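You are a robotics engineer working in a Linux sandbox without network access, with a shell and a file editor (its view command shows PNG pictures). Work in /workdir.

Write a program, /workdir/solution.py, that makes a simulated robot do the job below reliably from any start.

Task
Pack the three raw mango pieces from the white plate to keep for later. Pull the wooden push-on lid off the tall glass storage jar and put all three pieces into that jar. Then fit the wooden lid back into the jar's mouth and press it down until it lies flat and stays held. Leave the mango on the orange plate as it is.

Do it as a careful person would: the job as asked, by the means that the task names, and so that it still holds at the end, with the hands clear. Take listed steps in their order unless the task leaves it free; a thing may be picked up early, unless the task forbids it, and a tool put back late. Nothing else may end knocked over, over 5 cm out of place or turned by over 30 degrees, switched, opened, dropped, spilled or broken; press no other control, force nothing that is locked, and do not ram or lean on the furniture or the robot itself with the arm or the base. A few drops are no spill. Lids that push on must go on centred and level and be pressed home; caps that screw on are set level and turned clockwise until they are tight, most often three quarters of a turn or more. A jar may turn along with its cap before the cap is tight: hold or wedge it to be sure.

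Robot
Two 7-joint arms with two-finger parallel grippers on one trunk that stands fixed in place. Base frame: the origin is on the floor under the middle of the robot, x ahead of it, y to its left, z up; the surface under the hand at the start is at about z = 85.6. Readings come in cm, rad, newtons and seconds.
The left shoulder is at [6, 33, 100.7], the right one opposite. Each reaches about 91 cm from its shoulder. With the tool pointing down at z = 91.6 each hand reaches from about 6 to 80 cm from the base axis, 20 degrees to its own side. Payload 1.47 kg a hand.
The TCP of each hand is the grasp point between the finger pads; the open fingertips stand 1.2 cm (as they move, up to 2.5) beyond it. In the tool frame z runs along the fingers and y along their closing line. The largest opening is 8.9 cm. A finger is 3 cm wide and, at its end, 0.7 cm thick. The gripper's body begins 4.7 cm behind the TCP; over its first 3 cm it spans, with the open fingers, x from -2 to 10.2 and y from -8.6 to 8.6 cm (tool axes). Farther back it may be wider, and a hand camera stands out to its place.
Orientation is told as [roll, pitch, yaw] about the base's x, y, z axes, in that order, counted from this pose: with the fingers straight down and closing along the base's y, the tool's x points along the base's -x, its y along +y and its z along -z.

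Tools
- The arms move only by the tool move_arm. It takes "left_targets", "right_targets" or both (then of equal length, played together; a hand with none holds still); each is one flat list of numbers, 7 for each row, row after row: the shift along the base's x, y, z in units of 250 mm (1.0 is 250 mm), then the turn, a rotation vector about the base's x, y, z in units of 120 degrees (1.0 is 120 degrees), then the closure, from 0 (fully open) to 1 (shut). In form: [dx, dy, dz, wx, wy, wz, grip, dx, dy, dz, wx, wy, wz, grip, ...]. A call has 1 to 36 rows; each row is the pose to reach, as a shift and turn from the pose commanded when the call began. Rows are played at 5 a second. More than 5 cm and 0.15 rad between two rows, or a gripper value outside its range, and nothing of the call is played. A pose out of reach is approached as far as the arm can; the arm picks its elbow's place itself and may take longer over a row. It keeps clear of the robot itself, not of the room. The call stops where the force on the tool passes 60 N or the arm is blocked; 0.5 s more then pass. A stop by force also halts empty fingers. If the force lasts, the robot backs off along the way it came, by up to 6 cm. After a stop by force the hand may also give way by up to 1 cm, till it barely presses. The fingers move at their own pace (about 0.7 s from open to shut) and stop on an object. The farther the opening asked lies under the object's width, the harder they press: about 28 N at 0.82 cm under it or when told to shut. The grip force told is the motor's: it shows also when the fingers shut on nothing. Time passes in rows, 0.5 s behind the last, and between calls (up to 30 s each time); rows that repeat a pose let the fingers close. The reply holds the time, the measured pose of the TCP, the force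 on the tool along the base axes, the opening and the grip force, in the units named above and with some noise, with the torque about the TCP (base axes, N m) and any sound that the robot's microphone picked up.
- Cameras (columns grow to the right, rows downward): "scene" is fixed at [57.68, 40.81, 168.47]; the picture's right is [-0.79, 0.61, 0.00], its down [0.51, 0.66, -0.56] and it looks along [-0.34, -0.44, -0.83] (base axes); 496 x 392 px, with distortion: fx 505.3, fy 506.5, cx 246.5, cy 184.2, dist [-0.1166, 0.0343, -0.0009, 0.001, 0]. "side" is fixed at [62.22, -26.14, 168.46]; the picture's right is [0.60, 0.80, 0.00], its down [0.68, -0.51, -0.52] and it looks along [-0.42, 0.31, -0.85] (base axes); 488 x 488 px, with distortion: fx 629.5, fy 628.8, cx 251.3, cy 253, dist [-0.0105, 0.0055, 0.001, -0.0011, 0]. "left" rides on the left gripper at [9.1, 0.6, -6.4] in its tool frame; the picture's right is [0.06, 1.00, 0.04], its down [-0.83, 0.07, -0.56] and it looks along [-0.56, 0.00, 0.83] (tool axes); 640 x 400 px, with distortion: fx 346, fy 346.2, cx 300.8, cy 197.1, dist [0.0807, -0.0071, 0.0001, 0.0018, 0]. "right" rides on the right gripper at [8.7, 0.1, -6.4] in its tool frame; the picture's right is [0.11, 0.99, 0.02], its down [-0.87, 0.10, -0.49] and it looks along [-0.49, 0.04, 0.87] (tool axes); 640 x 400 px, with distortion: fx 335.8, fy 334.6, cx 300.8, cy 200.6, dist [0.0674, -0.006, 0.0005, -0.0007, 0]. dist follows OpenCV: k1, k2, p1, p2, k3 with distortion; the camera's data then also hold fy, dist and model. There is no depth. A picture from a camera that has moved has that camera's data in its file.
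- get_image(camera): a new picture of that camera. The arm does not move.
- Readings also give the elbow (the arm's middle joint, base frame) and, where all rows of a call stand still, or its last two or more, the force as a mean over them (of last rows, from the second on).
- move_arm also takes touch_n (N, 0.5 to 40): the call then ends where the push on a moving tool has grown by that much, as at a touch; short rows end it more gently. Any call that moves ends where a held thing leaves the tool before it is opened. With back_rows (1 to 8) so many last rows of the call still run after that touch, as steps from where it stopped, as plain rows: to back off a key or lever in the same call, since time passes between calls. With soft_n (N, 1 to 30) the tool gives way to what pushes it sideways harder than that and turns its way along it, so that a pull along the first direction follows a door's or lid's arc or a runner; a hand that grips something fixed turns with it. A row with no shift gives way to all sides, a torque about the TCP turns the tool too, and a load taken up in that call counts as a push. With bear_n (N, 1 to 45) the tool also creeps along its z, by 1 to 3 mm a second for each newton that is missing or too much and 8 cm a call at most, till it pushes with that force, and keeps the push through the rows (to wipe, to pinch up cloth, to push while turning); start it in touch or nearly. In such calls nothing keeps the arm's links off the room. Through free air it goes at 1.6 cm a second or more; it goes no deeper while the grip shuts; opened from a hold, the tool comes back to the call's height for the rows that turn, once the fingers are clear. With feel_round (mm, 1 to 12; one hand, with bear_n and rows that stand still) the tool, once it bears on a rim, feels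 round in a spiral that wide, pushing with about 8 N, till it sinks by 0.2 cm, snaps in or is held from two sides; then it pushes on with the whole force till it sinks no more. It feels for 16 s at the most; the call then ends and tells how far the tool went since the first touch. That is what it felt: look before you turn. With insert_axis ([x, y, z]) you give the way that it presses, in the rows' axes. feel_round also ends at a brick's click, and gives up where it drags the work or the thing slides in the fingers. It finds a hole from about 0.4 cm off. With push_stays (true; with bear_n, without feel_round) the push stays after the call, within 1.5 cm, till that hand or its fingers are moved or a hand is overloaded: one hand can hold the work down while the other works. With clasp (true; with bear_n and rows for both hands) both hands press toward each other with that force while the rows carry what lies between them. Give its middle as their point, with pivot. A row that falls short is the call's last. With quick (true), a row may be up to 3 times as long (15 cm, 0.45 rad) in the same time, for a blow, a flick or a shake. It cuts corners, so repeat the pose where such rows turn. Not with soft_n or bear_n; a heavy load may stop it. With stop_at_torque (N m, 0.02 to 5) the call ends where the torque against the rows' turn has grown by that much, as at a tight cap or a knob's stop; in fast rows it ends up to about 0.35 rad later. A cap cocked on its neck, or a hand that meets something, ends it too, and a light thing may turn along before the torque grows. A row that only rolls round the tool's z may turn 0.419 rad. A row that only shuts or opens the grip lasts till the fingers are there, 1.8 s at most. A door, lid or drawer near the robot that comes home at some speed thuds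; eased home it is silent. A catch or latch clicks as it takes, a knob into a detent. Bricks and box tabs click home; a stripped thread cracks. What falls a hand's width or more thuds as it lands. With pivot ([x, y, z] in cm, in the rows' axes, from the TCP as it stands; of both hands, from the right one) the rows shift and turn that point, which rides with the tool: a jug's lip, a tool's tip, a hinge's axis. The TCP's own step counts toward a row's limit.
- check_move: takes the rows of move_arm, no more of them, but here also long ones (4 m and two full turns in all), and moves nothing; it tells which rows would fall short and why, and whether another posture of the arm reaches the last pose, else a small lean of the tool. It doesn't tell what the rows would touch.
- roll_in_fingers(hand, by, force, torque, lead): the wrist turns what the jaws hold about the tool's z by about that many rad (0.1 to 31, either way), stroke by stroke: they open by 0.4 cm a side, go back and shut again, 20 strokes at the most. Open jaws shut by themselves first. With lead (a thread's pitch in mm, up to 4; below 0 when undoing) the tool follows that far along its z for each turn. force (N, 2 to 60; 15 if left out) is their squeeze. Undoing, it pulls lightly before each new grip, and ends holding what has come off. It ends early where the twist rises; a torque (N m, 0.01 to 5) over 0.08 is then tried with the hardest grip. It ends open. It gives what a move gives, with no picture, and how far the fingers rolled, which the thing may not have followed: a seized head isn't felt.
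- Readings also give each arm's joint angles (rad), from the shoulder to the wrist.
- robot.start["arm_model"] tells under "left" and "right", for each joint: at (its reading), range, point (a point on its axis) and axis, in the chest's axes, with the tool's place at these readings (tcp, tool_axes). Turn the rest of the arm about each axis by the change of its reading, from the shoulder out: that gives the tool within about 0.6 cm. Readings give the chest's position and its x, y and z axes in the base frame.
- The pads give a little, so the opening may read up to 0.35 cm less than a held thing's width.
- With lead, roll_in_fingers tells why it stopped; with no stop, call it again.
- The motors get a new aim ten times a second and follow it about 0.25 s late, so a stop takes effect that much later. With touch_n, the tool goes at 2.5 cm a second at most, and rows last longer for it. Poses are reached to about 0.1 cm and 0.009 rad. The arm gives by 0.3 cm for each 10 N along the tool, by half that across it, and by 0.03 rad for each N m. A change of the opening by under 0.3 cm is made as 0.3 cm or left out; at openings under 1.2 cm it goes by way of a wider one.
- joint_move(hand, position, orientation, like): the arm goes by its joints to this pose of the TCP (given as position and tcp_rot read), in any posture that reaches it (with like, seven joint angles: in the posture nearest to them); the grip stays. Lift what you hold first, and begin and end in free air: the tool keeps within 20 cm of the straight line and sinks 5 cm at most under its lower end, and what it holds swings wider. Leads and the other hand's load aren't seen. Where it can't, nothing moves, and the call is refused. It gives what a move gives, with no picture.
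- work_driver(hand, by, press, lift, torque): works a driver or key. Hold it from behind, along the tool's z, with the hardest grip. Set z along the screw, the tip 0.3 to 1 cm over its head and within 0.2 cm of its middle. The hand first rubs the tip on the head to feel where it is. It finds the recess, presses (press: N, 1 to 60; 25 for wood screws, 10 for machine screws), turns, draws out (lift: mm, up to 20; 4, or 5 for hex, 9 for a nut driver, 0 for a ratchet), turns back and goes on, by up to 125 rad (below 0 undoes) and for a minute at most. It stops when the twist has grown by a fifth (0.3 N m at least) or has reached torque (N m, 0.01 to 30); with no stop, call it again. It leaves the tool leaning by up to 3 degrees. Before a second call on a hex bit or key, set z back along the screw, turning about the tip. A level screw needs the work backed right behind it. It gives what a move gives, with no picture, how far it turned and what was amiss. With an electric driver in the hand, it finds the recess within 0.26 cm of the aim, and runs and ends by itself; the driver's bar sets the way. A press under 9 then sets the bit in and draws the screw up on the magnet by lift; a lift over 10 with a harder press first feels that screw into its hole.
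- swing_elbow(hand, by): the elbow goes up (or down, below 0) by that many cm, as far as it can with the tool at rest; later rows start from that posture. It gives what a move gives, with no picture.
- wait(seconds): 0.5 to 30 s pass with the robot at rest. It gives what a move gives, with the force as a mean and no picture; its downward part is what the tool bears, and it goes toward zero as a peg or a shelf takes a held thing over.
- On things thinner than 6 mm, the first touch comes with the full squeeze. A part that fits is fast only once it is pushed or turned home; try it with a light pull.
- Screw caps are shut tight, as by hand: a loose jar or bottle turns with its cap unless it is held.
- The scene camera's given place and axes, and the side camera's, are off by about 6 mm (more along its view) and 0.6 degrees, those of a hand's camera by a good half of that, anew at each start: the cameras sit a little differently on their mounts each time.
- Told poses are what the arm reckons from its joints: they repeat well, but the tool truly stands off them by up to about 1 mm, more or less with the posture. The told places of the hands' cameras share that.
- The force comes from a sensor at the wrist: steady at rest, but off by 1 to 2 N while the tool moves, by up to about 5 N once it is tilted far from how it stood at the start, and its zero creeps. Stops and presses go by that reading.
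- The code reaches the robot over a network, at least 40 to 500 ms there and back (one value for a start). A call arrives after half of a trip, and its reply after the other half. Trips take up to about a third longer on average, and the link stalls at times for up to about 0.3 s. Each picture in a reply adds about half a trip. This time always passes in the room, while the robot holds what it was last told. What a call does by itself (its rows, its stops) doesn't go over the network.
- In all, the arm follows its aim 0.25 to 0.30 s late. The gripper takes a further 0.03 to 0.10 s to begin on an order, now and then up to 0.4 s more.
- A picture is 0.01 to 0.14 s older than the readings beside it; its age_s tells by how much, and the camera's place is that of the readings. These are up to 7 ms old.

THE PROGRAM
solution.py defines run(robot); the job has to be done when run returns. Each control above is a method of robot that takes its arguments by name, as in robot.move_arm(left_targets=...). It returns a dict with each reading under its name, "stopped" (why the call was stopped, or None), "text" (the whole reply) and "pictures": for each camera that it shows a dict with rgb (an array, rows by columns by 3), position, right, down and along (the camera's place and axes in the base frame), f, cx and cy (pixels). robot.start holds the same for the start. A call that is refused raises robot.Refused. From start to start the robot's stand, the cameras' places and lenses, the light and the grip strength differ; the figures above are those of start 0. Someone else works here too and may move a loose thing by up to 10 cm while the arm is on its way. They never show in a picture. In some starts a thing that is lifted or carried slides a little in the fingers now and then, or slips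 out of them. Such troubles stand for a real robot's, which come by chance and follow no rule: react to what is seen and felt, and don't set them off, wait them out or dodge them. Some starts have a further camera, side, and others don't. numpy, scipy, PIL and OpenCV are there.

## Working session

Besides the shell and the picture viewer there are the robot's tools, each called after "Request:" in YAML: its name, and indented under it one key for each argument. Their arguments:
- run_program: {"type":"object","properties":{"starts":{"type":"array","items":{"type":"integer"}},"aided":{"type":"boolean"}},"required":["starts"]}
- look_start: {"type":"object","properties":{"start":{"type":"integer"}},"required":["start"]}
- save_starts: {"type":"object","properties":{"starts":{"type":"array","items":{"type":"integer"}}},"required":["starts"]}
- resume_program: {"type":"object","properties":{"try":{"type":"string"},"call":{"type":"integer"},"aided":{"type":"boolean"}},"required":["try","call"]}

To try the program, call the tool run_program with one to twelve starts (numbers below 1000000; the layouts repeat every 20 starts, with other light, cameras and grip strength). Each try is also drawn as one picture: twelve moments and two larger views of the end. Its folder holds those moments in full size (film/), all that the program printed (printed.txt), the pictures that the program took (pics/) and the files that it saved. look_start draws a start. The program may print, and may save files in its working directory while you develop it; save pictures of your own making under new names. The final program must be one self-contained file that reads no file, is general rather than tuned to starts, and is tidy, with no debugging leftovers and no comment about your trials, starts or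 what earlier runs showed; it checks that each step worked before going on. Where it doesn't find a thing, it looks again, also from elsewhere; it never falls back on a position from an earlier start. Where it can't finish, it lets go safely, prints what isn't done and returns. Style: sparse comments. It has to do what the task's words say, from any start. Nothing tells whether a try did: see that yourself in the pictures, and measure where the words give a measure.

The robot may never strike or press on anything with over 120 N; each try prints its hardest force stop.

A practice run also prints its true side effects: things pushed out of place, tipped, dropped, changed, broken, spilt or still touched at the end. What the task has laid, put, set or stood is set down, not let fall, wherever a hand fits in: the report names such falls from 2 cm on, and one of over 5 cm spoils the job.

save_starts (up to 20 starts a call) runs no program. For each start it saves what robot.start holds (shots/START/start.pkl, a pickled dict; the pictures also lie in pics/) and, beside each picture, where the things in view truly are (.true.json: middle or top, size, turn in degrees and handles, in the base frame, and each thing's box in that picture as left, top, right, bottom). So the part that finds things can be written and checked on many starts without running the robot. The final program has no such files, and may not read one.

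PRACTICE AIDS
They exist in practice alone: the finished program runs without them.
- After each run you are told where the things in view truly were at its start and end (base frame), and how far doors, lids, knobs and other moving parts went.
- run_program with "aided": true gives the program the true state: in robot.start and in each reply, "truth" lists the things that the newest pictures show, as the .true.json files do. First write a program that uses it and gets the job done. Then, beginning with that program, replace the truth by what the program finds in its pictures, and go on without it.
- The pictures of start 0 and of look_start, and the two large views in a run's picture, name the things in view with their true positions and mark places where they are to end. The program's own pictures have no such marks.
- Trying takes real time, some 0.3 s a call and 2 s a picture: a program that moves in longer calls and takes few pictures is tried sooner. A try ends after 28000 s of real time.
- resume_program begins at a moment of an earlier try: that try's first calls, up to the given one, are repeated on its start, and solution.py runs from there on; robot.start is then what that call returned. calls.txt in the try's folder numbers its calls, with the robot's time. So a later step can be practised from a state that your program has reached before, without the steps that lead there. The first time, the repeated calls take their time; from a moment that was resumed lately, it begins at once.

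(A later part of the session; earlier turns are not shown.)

```bash
cd /workdir/dev; cat p0_head.py p4_hand.py p5_job.py
```

```text
"""Pack the mango pieces from the white plate into the storage jar and shut it.

The left hand holds the jar from the side; the right hand works from above.
Lengths are in cm, angles in degrees, forces in N.
"""
from collections import namedtuple
from itertools import product

import cv2
import numpy as np
from scipy import ndimage
from scipy.optimize import least_squares
from scipy.spatial.transform import Rotation

UP = np.array([0.0, 0.0, 1.0])
UPRIGHT = np.zeros(3)
TOOL_DOWN = np.diag([-1.0, 1.0, -1.0])
SHOULDER = {"left": np.array([6.0, 33.0, 100.7]), "right": np.array([6.0, -33.0, 100.7])}
FULL_OPEN = 8.9

# Nominal sizes: first guesses, refined by sight and touch.
COUNTER_Z = 85.6
JAR_HEIGHT = 13.0
LID_RADIUS = 4.24
LID_DISC = 1.6
LID_HEIGHT = 2.5
PLATE_RADIUS = 10.0

PIECE_COUNT = 3
LID_HOVER = 4.5

# Outline of an open finger as its own camera sees it: (x, y beyond the pad, z) in the tool frame.
FINGER_EDGES = [
    ((1.57, 0.67, -0.5), (1.57, 0.67, 0.8)),
    ((1.57, 0.58, 0.94), (1.57, 0.25, 0.94)),
    ((1.1, 0.0, 1.08), (-1.0, 0.0, 1.08)),
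    ((-1.48, 0.0, 0.7), (-1.48, 0.0, -1.2)),
]

Lid = namedtuple("Lid", "top radius lean share", defaults=(UPRIGHT, 0.0))
Piece = namedtuple("Piece", "middle lengthwise width length")
Grip = namedtuple("Grip", "place yaw width opening")


class Failed(Exception):
    """A step could not be completed."""


# ---------------------------------------------------------------- geometry

def at(point, z):
    return np.array([point[0], point[1], z], float)


def heading(azimuth):
    return np.array([np.cos(np.radians(azimuth)), np.sin(np.radians(azimuth)), 0.0])


def azimuth_of(vector):
    return float(np.degrees(np.arctan2(vector[1], vector[0])))


def apart(a, b):
    return float(np.hypot(a[0] - b[0], a[1] - b[1]))


def ring(centre, radius, count):
    angles = np.linspace(0, 2 * np.pi, count, endpoint=False)
    return centre + radius * np.c_[np.cos(angles), np.sin(angles), np.zeros(count)]


def unit(vectors):
    return vectors / np.linalg.norm(vectors, axis=-1, keepdims=True)


def swing(lean):
    """The turn that swings a plumb line toward the level vector lean, by its length."""
    return Rotation.from_rotvec(np.radians([lean[1], -lean[0], 0])).as_matrix()


def tip_length(opening):
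    """How far the fingertips stand beyond the TCP; they swing forward as they shut."""
    return float(np.sqrt(5.5 ** 2 - (opening / 2 - 0.9) ** 2) - 3.06)


def softened(misfit, scale):
    """Residuals whose squares give a Cauchy loss."""
    return np.sign(misfit) * scale * np.sqrt(np.log1p((misfit / scale) ** 2))


# ---------------------------------------------------------------- the hands

def tool_axes(yaw, lean=UPRIGHT):
    """Fingers down and turned by yaw, then swung by lean."""
    return swing(lean) @ Rotation.from_euler("z", yaw, degrees=True).as_matrix() @ TOOL_DOWN


def outward(position):
    return unit(at(position - SHOULDER["right"], 0))


def reachable(position, lean=0.0):
    """Whether the right hand gets there with its fingers leaning outward by that much."""
    sin, cos = np.sin(np.radians(lean)), np.cos(np.radians(lean))
    offset = position - SHOULDER["right"]
    out = np.linalg.norm(offset[..., :2], axis=-1) - 24.7 * sin - 7.6 * cos
    return np.hypot(out, offset[..., 2] + 24.7 * cos - 7.6 * sin) < 64


def least_lean(position):
    return outward(position) * next((lean for lean in range(0, 60, 3) if reachable(position, lean)), 60)


class Hand:
    def __init__(self, robot, side, readings):
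        self.robot, self.side, self.readings = robot, side, readings
        self.gap = FULL_OPEN  # the opening asked for
        self.camera_fix = np.zeros(6)
        self.lens = self.gaze = None
        self.aim = self.pose()

    def read(self, name):
        return np.array(self.readings[f"{self.side}_{name}"], float)

    @property
    def position(self):
        return self.read("position")

    @property
    def axes(self):
        return Rotation.from_euler("xyz", self.read("tcp_rot")).as_matrix() @ TOOL_DOWN

    @property
    def opening(self):
        return float(self.read("width"))

    @property
    def squeeze(self):
        return float(self.read("gripper_force"))

    @property
    def force(self):
        return self.read("contact_force")

    @property
    def last_sound(self):
        return str(self.readings.get("heard") or "nothing").split()[-1]

    def holds(self, least, most):
        if not least < self.opening < most or self.gap >= FULL_OPEN:
            return False
        if self.squeeze < 0.5:
            # A light pinch is close to the reading's noise, so it is read twice.
            self.send(np.zeros((1, 6)))
        return self.squeeze >= 0.5

    def pose(self):
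        """Position, yaw within the wrist's own range of turn, and lean."""
        fingers = self.axes[:, 2]
        lean = heading(azimuth_of(fingers)) * np.degrees(np.arctan2(np.hypot(*fingers[:2]), -fingers[2]))
        upright = Rotation.from_rotvec(np.radians(np.cross(UP, lean))).apply(self.axes[:, 0])
        lowest = -340 if self.side == "right" else -20
        return self.position, (azimuth_of(-upright) - lowest) % 360 + lowest, lean

    def send(self, rows, wider=0, **options):
        """Returns why the call was stopped, or None."""
        closures = np.clip(1 - (self.gap + np.zeros(len(rows)) + wider) / FULL_OPEN, 0, 1)
        reply = self.robot.move_arm(**{f"{self.side}_targets": np.c_[rows, closures].ravel().tolist()}, **options)
        self.readings.update(reply)
        if reply["stopped"]:
            self.aim = self.pose()
        return reply["stopped"]

    def move(self, position, yaw=None, lean=None, step=4.5, **options):
        """Go in a straight line. Returns False if a touch ended the move."""
        start, yaw_now, lean_now = self.aim
        if lean is None:
            lean = lean_now if yaw is None else UPRIGHT
        if yaw is None:
            yaw = yaw_now
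        turn = abs(yaw - yaw_now) + np.linalg.norm(lean - lean_now)
        count = int(max(np.linalg.norm(position - start) / step, turn / 8)) + 1
        path = [(start + s * (position - start),
                 tool_axes(yaw_now + s * (yaw - yaw_now), lean_now + s * (lean - lean_now)))
                for s in np.linspace(0, 1, count + 1)]
        # No single call turns by more than half a turn.
        batch = 21 if turn > 170 else 36
        for first in range(0, count, batch):
            origin, axes = path[first]
            rows = [np.r_[(p - origin) / 25, Rotation.from_matrix(r @ axes.T).as_rotvec(degrees=True) / 120]
                    for p, r in path[first + 1:first + 1 + batch]]
            stop = self.send(rows, **options)
            if stop and "left the tool" in stop:
                return self.move(position, yaw, lean, step, **options)
            if stop and ("touch_n" not in options or "blocked" in stop):
                raise Failed(f"the {self.side} arm met an obstacle")
            if stop:
                return False
        self.aim = (position, yaw, lean) if np.linalg.norm(self.position - position) < 1.5 else self.pose()
        return True

    def shift(self, offset, **options):
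        return self.move(self.aim[0] + offset, **options)

    def reach(self, position, yaw, **options):
        """Move with the fingers as nearly upright as the arm's length allows."""
        return self.move(position, yaw, least_lean(position), **options)

    def rise_to(self, z):
        position, yaw, lean = self.aim
        if position[2] < z - 0.3:
            self.move(at(position, z), yaw, least_lean(at(position, z)) if self.side == "right" else lean)

    def press_till_snap(self):
        """Push along the fingers ever harder, without letting up until well after a snap; then lift off."""
        self.send(np.zeros((8, 6)), bear_n=5)
        for force in (18, 26, 34, 41, 45):
            snapped = self.last_sound == "snap"
            self.send(np.zeros((10, 6)), bear_n=force)
            if snapped:
                break
        self.shift(4 * UP, step=1)
        self.aim = self.pose()

    def raise_elbow(self):
        """A high elbow keeps the forearm off the counter while the hand lies level."""
        lacking = SHOULDER[self.side][2] + 28 - self.read("elbow")[2]
        if lacking > 3:
            self.readings.update(self.robot.swing_elbow(hand=self.side, by=float(min(lacking, 30))))
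            self.aim = self.pose()

    def set_opening(self, opening, wait=True):
        self.gap = opening
        if wait and self.send(np.zeros((2, 6))):
            self.send(np.zeros((2, 6)))

    def pinch(self, width):
        """Shut on a soft thing of about that width till it is just held.

        The jaws press hard once asked a millimetre under its width, and make fine steps only from wider out.
        """
        while self.gap > 0.65 and self.force[2] < 4:
            if self.squeeze > (1.3 if self.opening - self.gap > 0.05 else 2.2):
                return
            step = np.clip(self.opening - width - 0.35, 0.075, 0.36)
            self.gap = min(self.opening - step, self.gap - 0.015)
            self.send(np.zeros((3, 6)), wider=[0.55 * (step < 0.36), 0, 0])

    def picture(self):
        self.readings.update(self.robot.get_image(camera=self.side))
        return self.readings["pictures"][self.side]

    def look(self, picture=None):
        view = View(picture or self.picture(), self.camera_fix)
        view.hide_fingers(self.position, self.axes, self.opening)
        return view

    def calibrate_camera(self):
        """Returns the view that served."""
        picture = self.robot.start["pictures"].get(self.side)
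        if self.opening < FULL_OPEN - 0.2:
            self.set_opening(FULL_OPEN)
            picture = None
        best = -1
        for retry in range(3):
            if retry:
                self.shift(np.array([-4.0, 3.0 if self.side == "left" else -3.0, 0.0]))
            if retry or picture is None:
                picture = self.picture()
            fix, share = calibrate(picture, self.position, self.axes, self.opening)
            if share > best:
                self.camera_fix, best = fix, share
            if best > 0.75:
                break
        view = self.look(picture)
        self.lens, self.gaze = (view.position - self.position) @ self.axes, view.axes[:, 2] @ self.axes
        return view


# ---------------------------------------------------------------- the job

class Packing:
    def __init__(self, robot):
        readings = dict(robot.start)
        self.left = Hand(robot, "left", readings)
        self.right = Hand(robot, "right", readings)
        self.jar = None  # middle of the lid's top with the jar shut
        self.first_place = None
        self.radius = LID_RADIUS
        self.counter_z = COUNTER_Z
        self.approach = -70.0  # azimuth in which the left hand points at the jar
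        self.plate = None
        self.lid = None  # as last seen; None while it has to be looked for
        self.opened = False
        self.failed_grips = []
        self.packed = 0
        self.shut = False

    @property
    def jar_yaw(self):
        """Turns the right hand's camera away from the left hand."""
        return self.approach - 180

    @property
    def travel_z(self):
        """The right fingertips, and what they hold, clear the open jar."""
        return self.jar[2] + 3.2

    def do(self):
        views = [hand.calibrate_camera() for hand in (self.left, self.right)]
        self.locate_jar(views)
        self.plate = max((find_plate(view, self.jar, self.counter_z) for view in views), key=lambda p: p[1])[0]
        self.hold_jar()
        self.bring_jar_in_reach()
        self.open_jar()
        self.fill_jar()
        self.close_jar()

    # ------------------------------------------------------------ looking

    def view_of(self, target, distance, turn=0):
        """Aim the right camera at the target and take a picture."""
        hand, yaw = self.right, self.jar_yaw + turn
        lowest = self.counter_z + JAR_HEIGHT + 4
        for angle in range(0, 61, 3):
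            lean = angle * outward(target)
            position = target - tool_axes(yaw, lean) @ (hand.lens + distance * hand.gaze)
            position[2] = max(position[2], lowest)
            if reachable(position, angle):
                break
        hand.rise_to(lowest - 3)
        hand.move(position, yaw, lean)
        return hand.look()

    def look_around(self, distance):
        """Views along the way between jar and plate and beyond, each with the spot it shows."""
        along = heading(self.approach)
        for turn in (0, -45, 45):
            for spot in (self.plate, at(self.jar, self.counter_z) + 4 * along, self.plate + 16 * along):
                yield self.view_of(spot, distance, turn), spot

    def locate_jar(self, views):
        """The storage jar's lid is paler and stands higher than the pickle jar's."""
        spots = [(45, 5), (62, 5), (42, -12), (42, 20), (62, -12)]
        height = self.counter_z + JAR_HEIGHT
        while True:
            found = [(min(lid.top[2] - height, 1) + 6 * lid.share + 6 * paleness, lid.top)
                     for view in views for lid, paleness in lid_candidates(view, self.radius)
                     if -2.2 < lid.top[2] - height < 4]
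            if found:
                self.jar = max(found, key=lambda f: f[0])[1]
                return
            if not spots:
                raise Failed("the storage jar was not found")
            self.left.rise_to(self.counter_z + 28)
            self.left.move(at((40, 32), self.left.position[2]))
            views = [self.view_of(at(spots.pop(0), height), 36)]

    def track_lid(self, views, guess, tolerance=1.5):
        """The lid at about the guessed height, even if it has been moved; None if it isn't seen."""
        def guesses():
            yield guess
            for view in views:
                yield from (lid for lid, _ in lid_candidates(view, self.radius))

        for start in guesses():
            lid = fit_lid(views, start, (14, 6, 3, 3), free_radius=len(views) > 1, free_lean=start.lean.any())
            if lid.share > 0.65 and abs(lid.top[2] - guess.top[2]) < tolerance:
                return lid
        return None

    def survey(self):
        """Look at the white plate, following it if it has been moved."""
        for distance, turn in ((30, 0), (40, 25), (48, -25), (55, 0)):
            view = self.view_of(self.plate if distance < 50 else at(self.jar, self.counter_z), distance, turn)
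            plate, score = find_plate(view, self.plate, self.counter_z)
            if score > 0.5:
                moved, self.plate = apart(plate, self.plate), plate
                return self.view_of(plate, 30) if moved > 3 or distance > 30 else view
        raise Failed("the white plate was not found")

    # ------------------------------------------------------------ the jar

    def holds_jar(self):
        return self.left.holds(2 * self.radius - 0.7, FULL_OPEN)
< truncated lines 386-465 >
...    usable &= np.linalg.norm(grid - self.plate, axis=2) > PLATE_RADIUS + 7
        score = np.where(usable, 4 * np.minimum(clearance, 5.5) - way, -np.inf)
        best = np.unravel_index(score.argmax(), score.shape)
        if not usable[best] or clearance[best] < 3:
            raise Failed("the jar is out of reach and there is no room to draw it closer")
        self.slide_jar(grid[best])

    def make_room_at(self, target):
        """Draw the jar back if it stands too close for a grip at the target."""
        along = heading(self.approach)
        back = next(way for way in np.arange(0, 30, 0.5) if apart(self.jar - way * along, target) > 12)
        if back > 0:
            self.slide_jar(self.jar - back * along)

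    def clear_of_left_hand(self, target):
        offset = target - self.jar
        return offset @ heading(self.approach) > -1 or abs(offset @ heading(self.approach + 90)) > 18

    # ------------------------------------------------------------ the lid

    def holds_lid(self):
        return self.right.holds(2 * self.radius - 0.8, FULL_OPEN)

    def on_jar(self, lid):
        return np.linalg.norm(lid.top - self.jar) < 4.5

    def search_lid(self):
        """A stray lid lies low down or on the storage jar, perhaps aslant; three views must agree."""
        def plausible(lid):
            return lid.share > 0.65 and (0.5 < lid.top[2] - self.counter_z < 6.5 or self.on_jar(lid))

        for view, _ in self.look_around(36):
            for lid, _ in lid_candidates(view, self.radius, may_lean=True):
                if not plausible(lid):
                    continue
                views = [view] + [self.view_of(lid.top, 25, turn) for turn in (45, -45)]
                lid = fit_lid(views, Lid(lid.top, self.radius), (24, 14, 6, 3), free_lean=True)
                if plausible(lid):
                    return lid if np.linalg.norm(lid.lean) > 4 else lid._replace(lean=UPRIGHT)
        raise Failed("the lid was not found")

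    def over_lid(self, height, yaw, nudge=0, **options):
        """Bring the TCP to that height on the lid's axis."""
        lean = self.lid.lean
        place = self.lid.top + height * swing(lean)[:, 2] + nudge
        return self.right.move(place, yaw, lean if lean.any() else least_lean(place), **options)

    def hover_over_lid(self, yaw):
        """Centre the open hand over the lid, following it if it has moved. False if the way is barred."""
        hand = self.right
        hand.set_opening(FULL_OPEN, wait=False)
        for _ in range(5):
            self.lid = self.lid or self.search_lid()
            if not self.on_jar(self.lid):
                if not self.clear_of_left_hand(self.lid.top):
                    raise Failed("the lid lies under the left arm")
                self.make_room_at(self.lid.top)
            if apart(hand.position, self.lid.top) > 2 or abs(hand.aim[1] - yaw) > 5:
                hand.rise_to(self.travel_z)
                self.over_lid(max(LID_HOVER, self.travel_z + 2 - self.lid.top[2]), yaw)
            if not self.over_lid(LID_HOVER, yaw, step=0.5, touch_n=5):
                return False
            guess, self.lid = self.lid, self.track_lid([hand.look()], self.lid)
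            if self.lid and np.linalg.norm(self.lid.top - guess.top) < 0.8:
                return True
        raise Failed("the lid could not be located")

    def grip_lid(self):
        hand = self.right
        turns, nudge = [0, -55, 55, 100], np.zeros(3)
        for _ in range(8):
            yaw = self.jar_yaw + turns[0]
            if self.hover_over_lid(yaw) and self.over_lid(1.9, yaw, nudge, step=0.5, touch_n=4):
                # On the jar, the fingertips must end above the glass.
                self.over_lid(-0.3 if self.on_jar(self.lid) else -0.65, yaw, nudge, step=0.3, touch_n=4)
                if hand.position[2] < self.lid.top[2] + 0.45:
                    hand.set_opening(0)
                    if self.holds_lid():
                        return
                    hand.set_opening(FULL_OPEN)
                elif np.linalg.norm(nudge) < 0.2:
                    # A fingertip has landed on the lid; the torque tells which.
                    across = hand.axes[:, 1]
                    nudge = nudge + 0.15 * across * np.sign(np.cross(UP, hand.read("moment")) @ across)
                    continue
            turns, nudge = turns[1:] + turns[:1], np.zeros(3)
        raise Failed("the lid could not be gripped")

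    def lid_in_hand(self):
        """Where the held lid's top is, from the TCP; it may have slid toward the fingertips."""
        hand = self.right
        view = hand.look()
        fits = [fit_lid([view], Lid(hand.position + height * UP, self.radius), (16, 8, 4, 3)) for height in (0.4, -0.8)]
        lid = max(fits, key=lambda fit: fit.share)
        return lid.top - hand.position if lid.share > 0.5 else 0.4 * UP

    def carry_lid_over(self, target):
        """Grip the lid, draw it straight up and take it over the target. False if that fails."""
        hand = self.right
        self.grip_lid()
        if not self.opened:
            self.jar = at(hand.position + self.lid_in_hand(), self.lid.top[2])
        grip = hand.position
        hand.shift(3.5 * UP, step=0.5, touch_n=40)
        if hand.force[2] < -10:
            hand.move(grip, step=0.3, touch_n=40)
            hand.set_opening(FULL_OPEN)
        if not self.holds_lid():
            return False
        self.opened, self.lid = True, None
        hand.rise_to(self.travel_z)
        hand.reach(at(target, self.travel_z), self.jar_yaw)
        return self.holds_lid()

    def parking_spot(self):
        """Bare counter beside the plate, with room for the hand."""
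        views = [self.survey()]
        for side in (-90, -130, -50):
            views.append(self.view_of(self.plate + 17 * heading(side), 34))
            grid, clearance = free_counter(views, self.plate)
            from_jar = (grid - self.jar)[..., :2]
            usable = reachable(grid + 9 * UP) & (from_jar @ heading(self.approach)[:2] > 14) & (clearance > 6)
            usable &= np.linalg.norm((grid - SHOULDER["right"])[..., :2], axis=2) > 24
            if usable.any():
                score = np.where(usable, 12 * np.minimum(clearance, 8) - np.linalg.norm(from_jar, axis=2), -np.inf)
                return grid[np.unravel_index(score.argmax(), score.shape)]
        raise Failed("there is no room to lay the lid down")

    def lay_lid_down(self, spot):
        hand = self.right
        hand.reach(spot + (LID_HEIGHT + 6) * UP, self.jar_yaw)
        hand.reach(spot + (LID_HEIGHT - 1.5) * UP, self.jar_yaw, step=0.4, touch_n=3)
        if self.holds_lid():
            self.lid = Lid(spot + LID_HEIGHT * UP, self.radius)
            hand.set_opening(FULL_OPEN)
        hand.rise_to(self.travel_z)
        return self.lid is not None

    def open_jar(self):
        spot = self.parking_spot()
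        self.lid = Lid(self.jar, self.radius)
        for _ in range(6):
            if self.carry_lid_over(spot) and self.lay_lid_down(spot):
                return
        raise Failed("the lid could not be taken off and laid aside")

    def set_lid_in_mouth(self, push):
        """Lower the held lid into the jar, allowing for how it sits in the fingers."""
        hand = self.right
        seat = self.jar - self.lid_in_hand()
        if not self.holds_lid():
            return False
        hand.move(seat + 1.4 * UP, self.jar_yaw, step=0.4, touch_n=6)
        hand.move(seat - 0.9 * UP, self.jar_yaw, step=0.15, touch_n=push)
        hand.set_opening(FULL_OPEN)
        self.lid = Lid(self.jar, self.radius)
        return self.hover_over_lid(self.jar_yaw) and np.linalg.norm(self.lid.top - self.jar) < 1.2

    def press_lid(self, allowed):
        """Press on the lid's middle, then see that it lies flat and at most that much higher than it first did."""
        hand = self.right
        hand.set_opening(3, wait=False)
        hand.move(self.jar + LID_HOVER * UP, self.jar_yaw)
        hand.move(at(self.jar, self.lid.top[2] + tip_length(3) + 0.4), self.jar_yaw, step=0.4, touch_n=3)
        hand.press_till_snap()
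        self.lid = Lid(self.jar, self.radius)
        if not self.hover_over_lid(self.jar_yaw) or self.lid.lean.any() or apart(self.lid.top, self.jar) > 0.7:
            return False
        return self.lid.top[2] - self.jar[2] < (allowed if hand.last_sound == "snap" else 0.04)

    def close_jar(self):
        """A lid that catches before it is quite down is drawn out and fitted again, with another push."""
        for push, allowed in ((6, 0.08), (13, 0.08), (4, 0.2), (10, 0.2), (6, 0.35), (13, 0.35)):
            self.shut = self.carry_lid_over(self.jar) and self.set_lid_in_mouth(push) and self.press_lid(allowed)
            if self.shut:
                return
        raise Failed("the lid did not go home")

    # ------------------------------------------------------------ the pieces

    def holds_piece(self):
        return self.right.holds(0.55, 3)

    def pieces_in(self, view, near):
        """The pieces outside the jar, nearest first."""
        pieces = [piece for piece in find_pieces(view, near, self.counter_z)
                  if apart(piece.middle, self.jar) > self.radius + 0.3 and self.clear_of_left_hand(piece.middle)]
        return sorted(pieces, key=lambda piece: apart(piece.middle, near))

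    def loose_pieces(self):
        """The pieces on the white plate or, if some are missing, those that have strayed from it."""
        self.right.set_opening(FULL_OPEN, wait=False)
        view = self.survey()
        pieces = [piece for piece in self.pieces_in(view, self.plate) if apart(piece.middle, self.plate) < PLATE_RADIUS]
        if pieces or self.packed >= PIECE_COUNT:
            return pieces
        return next(filter(None, (self.pieces_in(view, spot) for view, spot in self.look_around(27))), [])

    def fill_jar(self):
        for _ in range(16):
            pieces = self.loose_pieces()
            if not pieces:
                return
            pieces.insert(0, pieces.pop(len(self.failed_grips) % len(pieces)))
            if self.pick_piece(pieces) and self.put_piece_in():
                self.packed += 1
        if self.packed < PIECE_COUNT:
            raise Failed("a mango piece could not be picked up")

    def pick_piece(self, pieces):
        """Pick up the first of the pieces, after closer looks from above and from the grip's place."""
        hand = self.right
        self.make_room_at(pieces[0].middle)
        slant = np.arcsin(-hand.gaze[0]) - np.radians(16)
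        aside = hand.lens[0] - (self.travel_z - self.counter_z - hand.lens[2]) * np.tan(slant)
        hand.reach(at(pieces[0].middle + aside * heading(self.jar_yaw), self.travel_z), self.jar_yaw)
        grip = None
        for _ in range(4):
            seen = self.pieces_in(hand.look(), pieces[0].middle)
            moved = apart(seen[0].middle, pieces[0].middle) if seen else np.inf
            if grip and moved < 0.6:
                self.grip_piece(grip)
            if grip and not 0.6 <= moved < 2.5:
                break
            if moved < 2.5:
                pieces = seen
            # Near the jar, the hand's camera has to point away from it.
            yaws = range(-330, -145 if apart(pieces[0].middle, self.jar) < 22 else 20, 5)
            grip = plan_grip(pieces[0], pieces[1:], self.plate, yaws, self.failed_grips)
            hand.set_opening(grip.opening, wait=False)
            hand.rise_to(self.travel_z - 1)
            hand.reach(at(grip.place, self.travel_z - 1), grip.yaw)
            if not hand.reach(at(grip.place, self.counter_z + 7), grip.yaw, step=0.5, touch_n=5):
                break
        if not self.holds_piece():
            self.failed_grips.append(grip)
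        hand.rise_to(self.travel_z - 1)
        return self.holds_piece()

    def grip_piece(self, grip):
        """Feel for the ground beside the piece and pinch it there."""
        hand = self.right
        tip = tip_length(hand.opening)
        if hand.reach(grip.place + (tip + 1.6) * UP, grip.yaw, step=0.4, touch_n=2.5):
            hand.reach(at(grip.place, self.counter_z + tip - 0.6), grip.yaw, step=0.13, touch_n=2.5)
        landed_on_top = hand.position[2] - tip > grip.place[2] + 0.75
        hand.shift(0.22 * UP)
        if not landed_on_top:
            hand.pinch(grip.width)
            if not self.holds_piece():
                hand.set_opening(grip.opening)
        hand.shift(2 * UP, step=0.7)

    def put_piece_in(self):
        """Let the piece go as deep in the jar as the hand fits. False if it is lost on the way."""
        hand = self.right
        gate = at(self.jar + 10 * unit(at(hand.position - self.jar, 0)), self.travel_z)
        rim = self.jar - LID_DISC * UP
        for waypoint in (gate, at(self.jar, self.travel_z)):
            hand.reach(waypoint, self.jar_yaw)
            if not self.holds_piece():
                return False
        if not hand.move(rim - 3 * UP, self.jar_yaw, step=0.4, touch_n=3):
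            hand.shift(0.4 * UP)
        if hand.position[2] > rim[2] + 1.5:
            raise Failed("the fingers did not go into the jar")
        hand.set_opening(max(hand.opening, 1) + 0.45)
        hand.move(rim + 1.5 * UP, self.jar_yaw, step=2)
        hand.set_opening(3.2)
        hand.rise_to(self.travel_z + 1)
        return True

    # ------------------------------------------------------------ the end

    def withdraw_right(self):
        """Set down whatever the hand still holds, and take it clear."""
        hand = self.right
        if hand.holds(0.5, FULL_OPEN):
            hand.move(at(hand.position, self.counter_z), step=0.4, touch_n=3)
            hand.set_opening(hand.opening + 0.6)
        if self.jar is not None:
            hand.rise_to(self.travel_z + 1)
            if apart(hand.position, self.jar) < 12:
                hand.shift(16 * heading(self.approach - 40) + 3 * UP)

    def withdraw_left(self):
        """Leave the jar where it stood, and take the hand clear."""
        if self.holds_jar() and apart(self.jar, self.first_place) > 1.5:
            self.slide_jar(self.first_place)
        if self.jar is not None:
            self.release_jar()
            self.left.rise_to(self.counter_z + 22)

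    def not_done(self):
        steps = [(self.opened, "taking the lid off"),
                 (self.packed >= PIECE_COUNT, f"packing the mango ({self.packed} of {PIECE_COUNT} pieces put in)"),
                 (self.shut, "pressing the lid home")]
        return [step for done, step in steps if not done]


def run(robot):
    job = Packing(robot)
    for stage in (job.do, job.withdraw_right, job.withdraw_left):
        try:
            stage()
        except (Failed, robot.Refused) as reason:
            print(f"Stopped: {reason}.")
    missing = job.not_done()
    print(f"Not done: {'; '.join(missing)}." if missing else "The mango is packed and the lid is home.")
```

```bash
cd /workdir/runs; ls | tail -12; ls 037_start111 037_start111/pics; cat /workdir/dev/p3_plate.py
```

```text
036_start53
036_start58
037_start110
037_start111
037_start112
037_start113
037_start114
037_start115
037_start116
037_start117
037_start118
037_start119
037_start111:
c006.pkl
c010.pkl
c011.pkl
c013.pkl
c017.pkl
c019.pkl
c022.pkl
c026.pkl
c034.pkl
c036.pkl
c039.pkl
c042.pkl
c044.pkl
c047.pkl
c068.pkl
c070.pkl
c073.pkl
c093.pkl
c095.pkl
c098.pkl
c119.pkl
c122.pkl
c129.pkl
c134.pkl
c144.pkl
calls.txt
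film
film.png
log.txt
pics
printed.txt
solution.py

037_start111/pics:
000_left.json
000_left.png
000_right.json
000_right.png
000_scene.json
000_scene.png
000_side.json
000_side.png
008_right.json
008_right.png
013_left.json
013_left.png
014_right.json
014_right.png
017_right.json
017_right.png
022_right.json
022_right.png
024_right.json
024_right.png
028_right.json
028_right.png
033_right.json
033_right.png
043_right.json
043_right.png
046_right.json
046_right.png
050_right.json
050_right.png
053_right.json
053_right.png
056_right.json
056_right.png
060_right.json
060_right.png
087_right.json
087_right.png
089_right.json
089_right.png
093_right.json
093_right.png
117_right.json
117_right.png
119_right.json
119_right.png
123_right.json
123_right.png
147_right.json
147_right.png
151_right.json
151_right.png
159_right.json
159_right.png
164_right.json
164_right.png
176_right.json
176_right.png

# ---------------------------------------------------------------- the counter and the plate

CELL = 0.25


def floor_grid(middle, half_size, z, cell=CELL):
    steps = np.arange(-half_size, half_size, cell)
    x, y = np.meshgrid(middle[0] + steps, middle[1] + steps, indexing="ij")
    return np.stack([x, y, np.full_like(x, z)], -1)


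def from_above(view, grid, blur):
    """The view's colour channels laid out on a level grid, and where the grid is in sight."""
    pixels = view.project(grid).astype(np.float32)
    maps = [cv2.remap(channel, pixels[..., 0], pixels[..., 1], cv2.INTER_LINEAR, borderMode=cv2.BORDER_REPLICATE)
            for channel in view.colours(blur)]
    return (*maps, view.shows(pixels))


def average(image, kernel):
    return cv2.filter2D(image.astype(np.float32), -1, kernel.astype(np.float32), borderType=cv2.BORDER_CONSTANT)


def find_plate(view, near, counter_z):
    """The best round, white, plate-sized rim. Returns its middle and a score up to 1."""
    grid = floor_grid(near, 48, counter_z + 1.9)
    bright, red, yellow, seen = from_above(view, grid, 0.8)
    gx, gy = np.gradient(cv2.GaussianBlur(np.log(bright + 10), (0, 0), 0.7))
    weight = seen / (gx * gx + gy * gy + 0.012 ** 2)
    white = seen & (abs(red) < 0.13) & (abs(yellow) < 0.17) & (bright > 0.75 * np.median(view.rgb))

    dx, dy = np.mgrid[-48:49, -48:49] * CELL
    distance, angle = np.hypot(dx, dy), np.arctan2(dy, dx)
    score = np.zeros_like(bright)
    for radius in PLATE_RADIUS * np.array([0.93, 0.96, 0.99, 1.02, 1.05]):
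        rim = np.exp(-0.5 * ((distance - radius) / 0.18) ** 2)
        rim /= rim.sum()
        along = (average((gx * gx - gy * gy) * weight, rim * np.cos(2 * angle))
                 + average(2 * gx * gy * weight, rim * np.sin(2 * angle)))
        score = np.maximum(score, along / np.maximum(average(seen, rim), 0.6))
    disc = distance < 0.85 * PLATE_RADIUS
    score *= average(white, disc) > 0.7 * average(seen, disc) + 1
    best = np.unravel_index(score.argmax(), score.shape)
    return at(grid[best], counter_z), float(score[best])


def round_kernel(size):
    return cv2.getStructuringElement(cv2.MORPH_ELLIPSE, (size, size))


def free_counter(views, plate):
    """A grid round the plate and each point's distance from all that isn't bare counter."""
    grid = floor_grid(plate, 45, plate[2])
    from_plate = np.linalg.norm(grid - plate, axis=2)
    bare = np.zeros(from_plate.shape, bool)
    for view in views:
        bright, red, yellow, seen = from_above(view, grid, 1.0)
        smooth = np.log(cv2.medianBlur(bright.astype(np.uint8), 5) + 10.0)
        edges = np.hypot(*np.gradient(smooth)) > 0.045
        bare |= seen & ~edges & (abs(red) < 0.18) & (abs(yellow) < 0.2) & (bright > 0.42 * np.median(view.rgb))
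    bare &= from_plate > PLATE_RADIUS + 0.5
    clearance = CELL * cv2.distanceTransform(np.pad(bare, 1).astype(np.uint8), cv2.DIST_L2, 5)[1:-1, 1:-1]
    regions, _ = ndimage.label(clearance > 1.2)
    beside_plate = np.isin(regions, regions[(from_plate < PLATE_RADIUS + 3) & (regions > 0)])
    return grid, clearance * beside_plate


def measure_pieces(points, camera, may_split=True):
    """The piece that covers these points of the ground, or two if they touch."""
    directions = ring(np.zeros(3), 1, 72)[:36]
    spans = points @ directions.T
    middle = at((spans.max(0) + spans.min(0)) @ directions / len(directions), points[0, 2])
    # Seen at a slant, a piece's height stretches its outline.
    sight = middle - camera
    widths = np.ptp(spans, axis=0) - 0.7 * abs(directions @ sight / sight[2])
    if widths.max() < 2.9:
        across = ndimage.gaussian_filter1d(widths, 2, mode="wrap").argmin()
        return [Piece(middle, azimuth_of(directions[across]) + 90, widths[across], widths.max())]
    if not may_split:
        return []
    half = (points - middle) @ directions[widths.argmax()] > 0
    return measure_pieces(points[half], camera, False) + measure_pieces(points[~half], camera, False)


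def find_pieces(view, near, counter_z):
    """Pale green blobs of a mango piece's size on a grey or white ground, away from anything orange."""
    cell = 0.1
    grid = floor_grid(near, 24, counter_z + 1.1, cell)
    bright, red, yellow, seen = from_above(view, grid, 1.0)
    seen &= bright > 22
    coloured = seen & ((abs(red) > 0.2) | (yellow > 0.3) & (red > 0.09))
    levels = np.where(seen, np.clip(100 + 400 * yellow, 0, 255), 100).astype(np.uint8)
    tint = (levels - cv2.medianBlur(levels, 51).astype(np.float32)) / 400 * (seen & (red < 0.1))
    # Weighted by brightness, lit flesh, shaded flesh and skin stand out about equally.
    even = tint * (bright + 20) / 170
    orange = ndimage.binary_opening(seen & (bright > 40) & (red > 0.42), round_kernel(5))
    from_orange = cell * cv2.distanceTransform((~orange).astype(np.uint8), cv2.DIST_L2, 5)

    faint = ndimage.binary_opening(cv2.GaussianBlur(even, (0, 0), 1) > 0.035, round_kernel(3))
    blobs, _ = ndimage.label(ndimage.binary_dilation(faint, round_kernel(5)))
    pieces = []
    for label, box in enumerate(ndimage.find_objects(blobs), 1):
        blob = blobs[box] == label
        if tint[box][blob].max() < 0.13:
            continue
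        level = np.median(even[box][blob & faint[box]])
        solid = ndimage.binary_fill_holes(blob & (even[box] > 0.7 * level - 0.015))
        parts, count = ndimage.label(ndimage.binary_opening(solid, round_kernel(3)))
        for own in (parts == part for part in range(1, count + 1)):
            if not 0.8 < own.sum() * cell ** 2 < 9 or from_orange[box][own].min() < 2.5:
                continue
            around = ring(at(np.argwhere(own).mean(0) + [box[0].start, box[1].start], 0), 2.2 / cell, 36)[:, 1::-1]
            plain_ground = sample(coloured * 1.0, around).mean() < 0.35 and sample(seen * 1.0, around).mean() > 0.55
            green = tint[box][own].mean() > 0.07 and red[box][own].mean() < np.median(sample(red, around)) - 0.006
            if plain_ground and green:
                pieces += measure_pieces(grid[box][own], view.position)
    return pieces


def ground_height(points, plate):
    """Height of the plate's floor, of its sloping rim or of the counter under the points."""
    radius = np.linalg.norm((points - plate)[..., :2], axis=-1) / PLATE_RADIUS
    return plate[2] + np.interp(radius, [0.68, 1, 1.03, 1.05], [0.65, 2, 2, 0])


def plan_grip(piece, others, plate, yaws, failed):
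    """The grip that sits squarely on the piece, spares its neighbours and the rim, and hasn't failed yet."""
    spines = [other.middle + part * other.length * heading(other.lengthwise)
              for other in others for part in (-0.25, 0, 0.25)]
    bad_yaws = np.array([grip.yaw for grip in failed if apart(grip.place, piece.middle) < 2])
    plans = []
    for yaw, slide, play in product(yaws, (0, -0.5, 0.5, -0.9, 0.9), (2.4, 1.6, 1.0)):
        along, across = heading(yaw), heading(yaw + 90)
        sin, cos = abs(heading(piece.lengthwise) @ np.c_[across, along])
        place = piece.middle + slide * along
        width = max(piece.width, 1) * cos + piece.length * sin
        opening = width + play
        corners = [place + x * along + y * (opening / 2 + 0.7) * across for x in (-1.5, 0, 1.5) for y in (-1, 1)]
        ground = ground_height(np.array(corners), plate).max()
        in_the_way = sum(abs((point - place) @ along) < 2.1 and abs((point - place) @ across) < opening / 2 + 1.5
                         for point in spines)
        cost = (5 * in_the_way + 5 * ground + sin * (0.8 + 3.2 * cos) + abs(slide) - play / 2 + abs(yaw + 250) / 300
                + 3 * np.exp(-((bad_yaws - yaw) / 40) ** 2).sum())
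        plans.append((cost, Grip(at(place, ground), yaw, width, opening)))
    return min(plans, key=lambda plan: plan[0])[1]
```

View /workdir/runs/037_start111/pics/050_right.png

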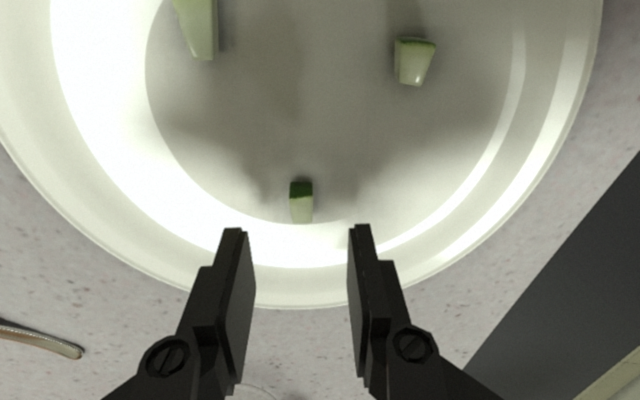

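```bash
cd /workdir/dev; cat debug.py; cat tpc.py; cat common.py
```

```text
# ---- development logging
import pickle as _pk, sys as _sys
np.set_printoptions(suppress=True, precision=2, linewidth=200, legacy='1.25')
_print=print; _logf=[None]
def print(*a):
    if _logf[0] is None: _logf[0]=open('log.txt','w')
    _print(*a,file=_logf[0],flush=True)
    if _sys._getframe(1).f_code.co_name in('run','report'): _print(*a)
def _fmt(x):
    if isinstance(x,(float,np.floating)): return f'{x:.2f}'
    if isinstance(x,(tuple,list)): return '('+' '.join(_fmt(i) for i in x)+')'
    return 'view' if isinstance(x,View) else str(x)
def _who():
    f=_sys._getframe(2); n=[]
    while f:
        if isinstance(f.f_locals.get('self'),Packing) and f.f_code.co_name!='do': n.append(f.f_code.co_name)
        f=f.f_back
    return '<'.join(n[:2])
class _Log:
    def __init__(s,r): s.r=r; s.start=r.start; s.Refused=r.Refused; s.n=0; s.last=r.start; s.known={}
    def __getattr__(s,n):
        def f(**k):
            s.n+=1; r=getattr(s.r,n)(**k); print(f'{s.n} {r["t"]} {n} {k}',r['left_position'],r['left_elbow'],r['left_joint angles'],r['stopped'] or ''); return r
        return f
    def truth(s,r):
        T=r.get('truth') or []
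        jar=[t for t in s.start.get('truth',[]) if t['name']=='glass storage jar']
        for t in T:
            if t['name'] in('glass storage jar','lid','side plate') or t['name']=='raw mango piece' and jar and (t['centre'][1]<jar[0]['centre'][1]-4 or t['centre'][0]<jar[0]['centre'][0]+5):
                k=s.known.setdefault(t['name'],[])
                if not any(np.linalg.norm(np.subtract(t['centre'],c))<.25 for c in (k if 'mango' in t['name'] else k[-1:])):
                    k.append(t['centre']); print('      TRUE',t['name'],t['centre'],'top',t['foot_top_z'][1],'yaw',t['yaw'],'tilt',t['tilt'])
    def move_arm(s,**k):
        s.n+=1; r=s.last=s.r.move_arm(**k); h='left' if 'left_targets' in k else 'right'
        extra=[l for l in r['text'].split('\n') if not l.startswith(('left_','right_','chest','t:','stopped','left joints','right joints'))]
        st=(r['stopped'] or '').replace('the force on the tool changed by as much as was asked','TOUCH').split('; the commanded')[0]
        print(f"{s.n} {r['t']} {_who()} {h[0].upper()}",r[h+'_position'],np.degrees(r[h+'_tcp_rot']).round().astype(int),'F',r[h+'_contact_force'],'w',r[h+'_width'],r[h+'_gripper_force'],f"g{8.9*(1-k[h+'_targets'][-1]):.2f}",*(['e',r['left_elbow'][2],'j',r[h+'_joint angles']] if h=='left' else ['e',r['right_elbow'][2]]),st,*extra)
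        return r
    def get_image(s,camera):
        s.n+=1; r=s.r.get_image(camera=camera); w=_who(); print(f'{s.n} pic {camera} {w}'); s.truth(r)
        p=dict(r['pictures'][camera]); p.pop('rgb'); j=_job[0]
        _pk.dump(dict(pic=p,cam=camera,who=w,truth=r.get('truth'),read={k:v for k,v in s.last.items() if k not in('pictures','truth')},fix=getattr(j,camera).camera_fix if camera in('left','right') else np.zeros(6),cz=j.counter_z,jar=j.jar,plate=j.plate,png=cv2.imencode('.png',np.asarray(r['pictures'][camera]['rgb']))[1]),open(f'c{s.n:03d}.pkl','wb'))
        return r
def _spy(owner,name):
    f=owner[name] if isinstance(owner,dict) else getattr(owner,name,None)
    if f is None: return
    def g(*a,**k):
        r=f(*a,**k); print('    ->',name,_fmt(r)); return r
    owner.__setitem__(name,g) if isinstance(owner,dict) else setattr(owner,name,g)
for _n in ['calibrate','find_plate','plan_grip']: _spy(globals(),_n)
for _n in ['track_lid','pieces_in','parking_spot','lid_in_hand','search_lid','hover_over_lid','carry_lid_over','set_lid_in_mouth','lay_lid_down','pick_piece','put_piece_in','try_holding_jar','lid_is_home','press_lid','pieces_in_jar']: _spy(Packing,_n)
_job=[None]; _init=Packing.__init__
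def _i(self,robot): _job[0]=self; _init(self,robot)
Packing.__init__=_i
_run=run
def run(robot):
    _logf[0]=None; l=_Log(robot); l.truth(robot.start); _run(l)
from common import *
parts(globals())
FX=pickle.load(open('fx.pkl','rb')); o=[]; ims=[]
for s in S:
    d,T=load(s); j=get(T,'glass storage jar')[0]; z=j['foot_top_z'][0]
    pcs=[t for t in get(T,'raw mango piece') if t['centre'][1]<j['centre'][1]-10]; true=np.mean([t['centre'] for t in pcs],0); vs=[]
    for h in('left','right'):
        v=View(d['pictures'][h],FX[s,h]); v.hide_fingers(*toolpose(d,h),8.89); t0=time.time(); vs.append(v)
    P=find_pieces(v,true,z); dt=time.time()-t0
    for t in pcs:
        m=[p for p in P if apart(p.middle,t['centre'])<1.5]
        if len(m)!=1: print(s,'miss',len(m),v.project(np.array(t['centre'])))
        else: o.append([*(m[0].middle-t['centre'])[:2],(m[0].lengthwise-t['yaw']+90)%180-90,m[0].width,m[0].strength,dt])
    for p in P:
        if min(apart(p.middle,t['centre']) for t in pcs)>1.5: print(s,'false',p.middle-true,round(p.strength,3),round(p.width,1))
    if s in(0,1,3,7,8,15,16,35):
        c,q=find_plate(v,j['centre'],z); g,cl=free_counter(vs,c); uv=v.project(g).astype(np.float32); im=cv2.remap(v.rgb,uv[...,0],uv[...,1],1)
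        im[cl>0]*=[.8,1,.8]; im[cl>6.5]*=[.6,1,.6]; ims.append(im.astype(np.uint8)[::-1,::-1])
print(np.percentile(o,[0,10,50,90,100],axis=0))
for n in(22,28,34,33):
    r,s=pickle.load(open(glob.glob(f'../runs/003_start0/p{n:02d}_*')[0],'rb')); h,p=list(r['pictures'].items())[0]; ims.append(p['rgb'][30:270,160:400] if h=='right' else p['rgb'][:,100:500])
mont(ims,4,'/tmp/a.png',(360,360))
import pickle,json,glob,os,numpy as np,cv2
def load(s):
    d=pickle.load(open(f'/workdir/shots/{s}/start.pkl','rb'))
    T={}
    for f in glob.glob(f'/workdir/shots/{s}/pics/*.true.json'):
        for t in json.load(open(f))['things']:
            T[(t['name'],tuple(t.get('centre',t.get('top',[0]))))]=t
    return d,list(T.values())
def get(T,n): return [t for t in T if t['name']==n]
def mont(ims,cols,path,size=(640,400)):
    ims=[cv2.resize(np.ascontiguousarray(i),size,interpolation=cv2.INTER_AREA if i.shape[1]>size[0] else cv2.INTER_CUBIC) for i in ims]
    while len(ims)%cols: ims.append(ims[0]*0)
    cv2.imwrite(path,np.vstack([np.hstack(ims[i:i+cols]) for i in range(0,len(ims),cols)])[:,:,::-1])
from scipy.spatial.transform import Rotation as Rot
R0=np.diag([-1.,1,-1])
def toolpose(d,h): return np.array(d[h+'_position'],float),Rot.from_euler('xyz',d[h+'_tcp_rot']).as_matrix()@R0
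def proj(p,P):
    A=np.array([p['right'],p['down'],p['along']]); q=(np.atleast_2d(P)-p['position'])@A.T
    K=np.array([[p['f'],0,p['cx']],[0,p['fy'],p['cy']],[0,0,1]])
    return cv2.projectPoints(q,np.zeros(3),np.zeros(3),K,np.array(p['dist']))[0][:,0]
np.set_printoptions(suppress=True,linewidth=200,precision=2)
import time
def parts(g):
    for f in sorted(glob.glob('/workdir/dev/p[0-9]_*.py')): exec(compile(open(f).read(),f,'exec'),g)
S=sorted(int(s) for s in os.listdir('/workdir/shots'))
```

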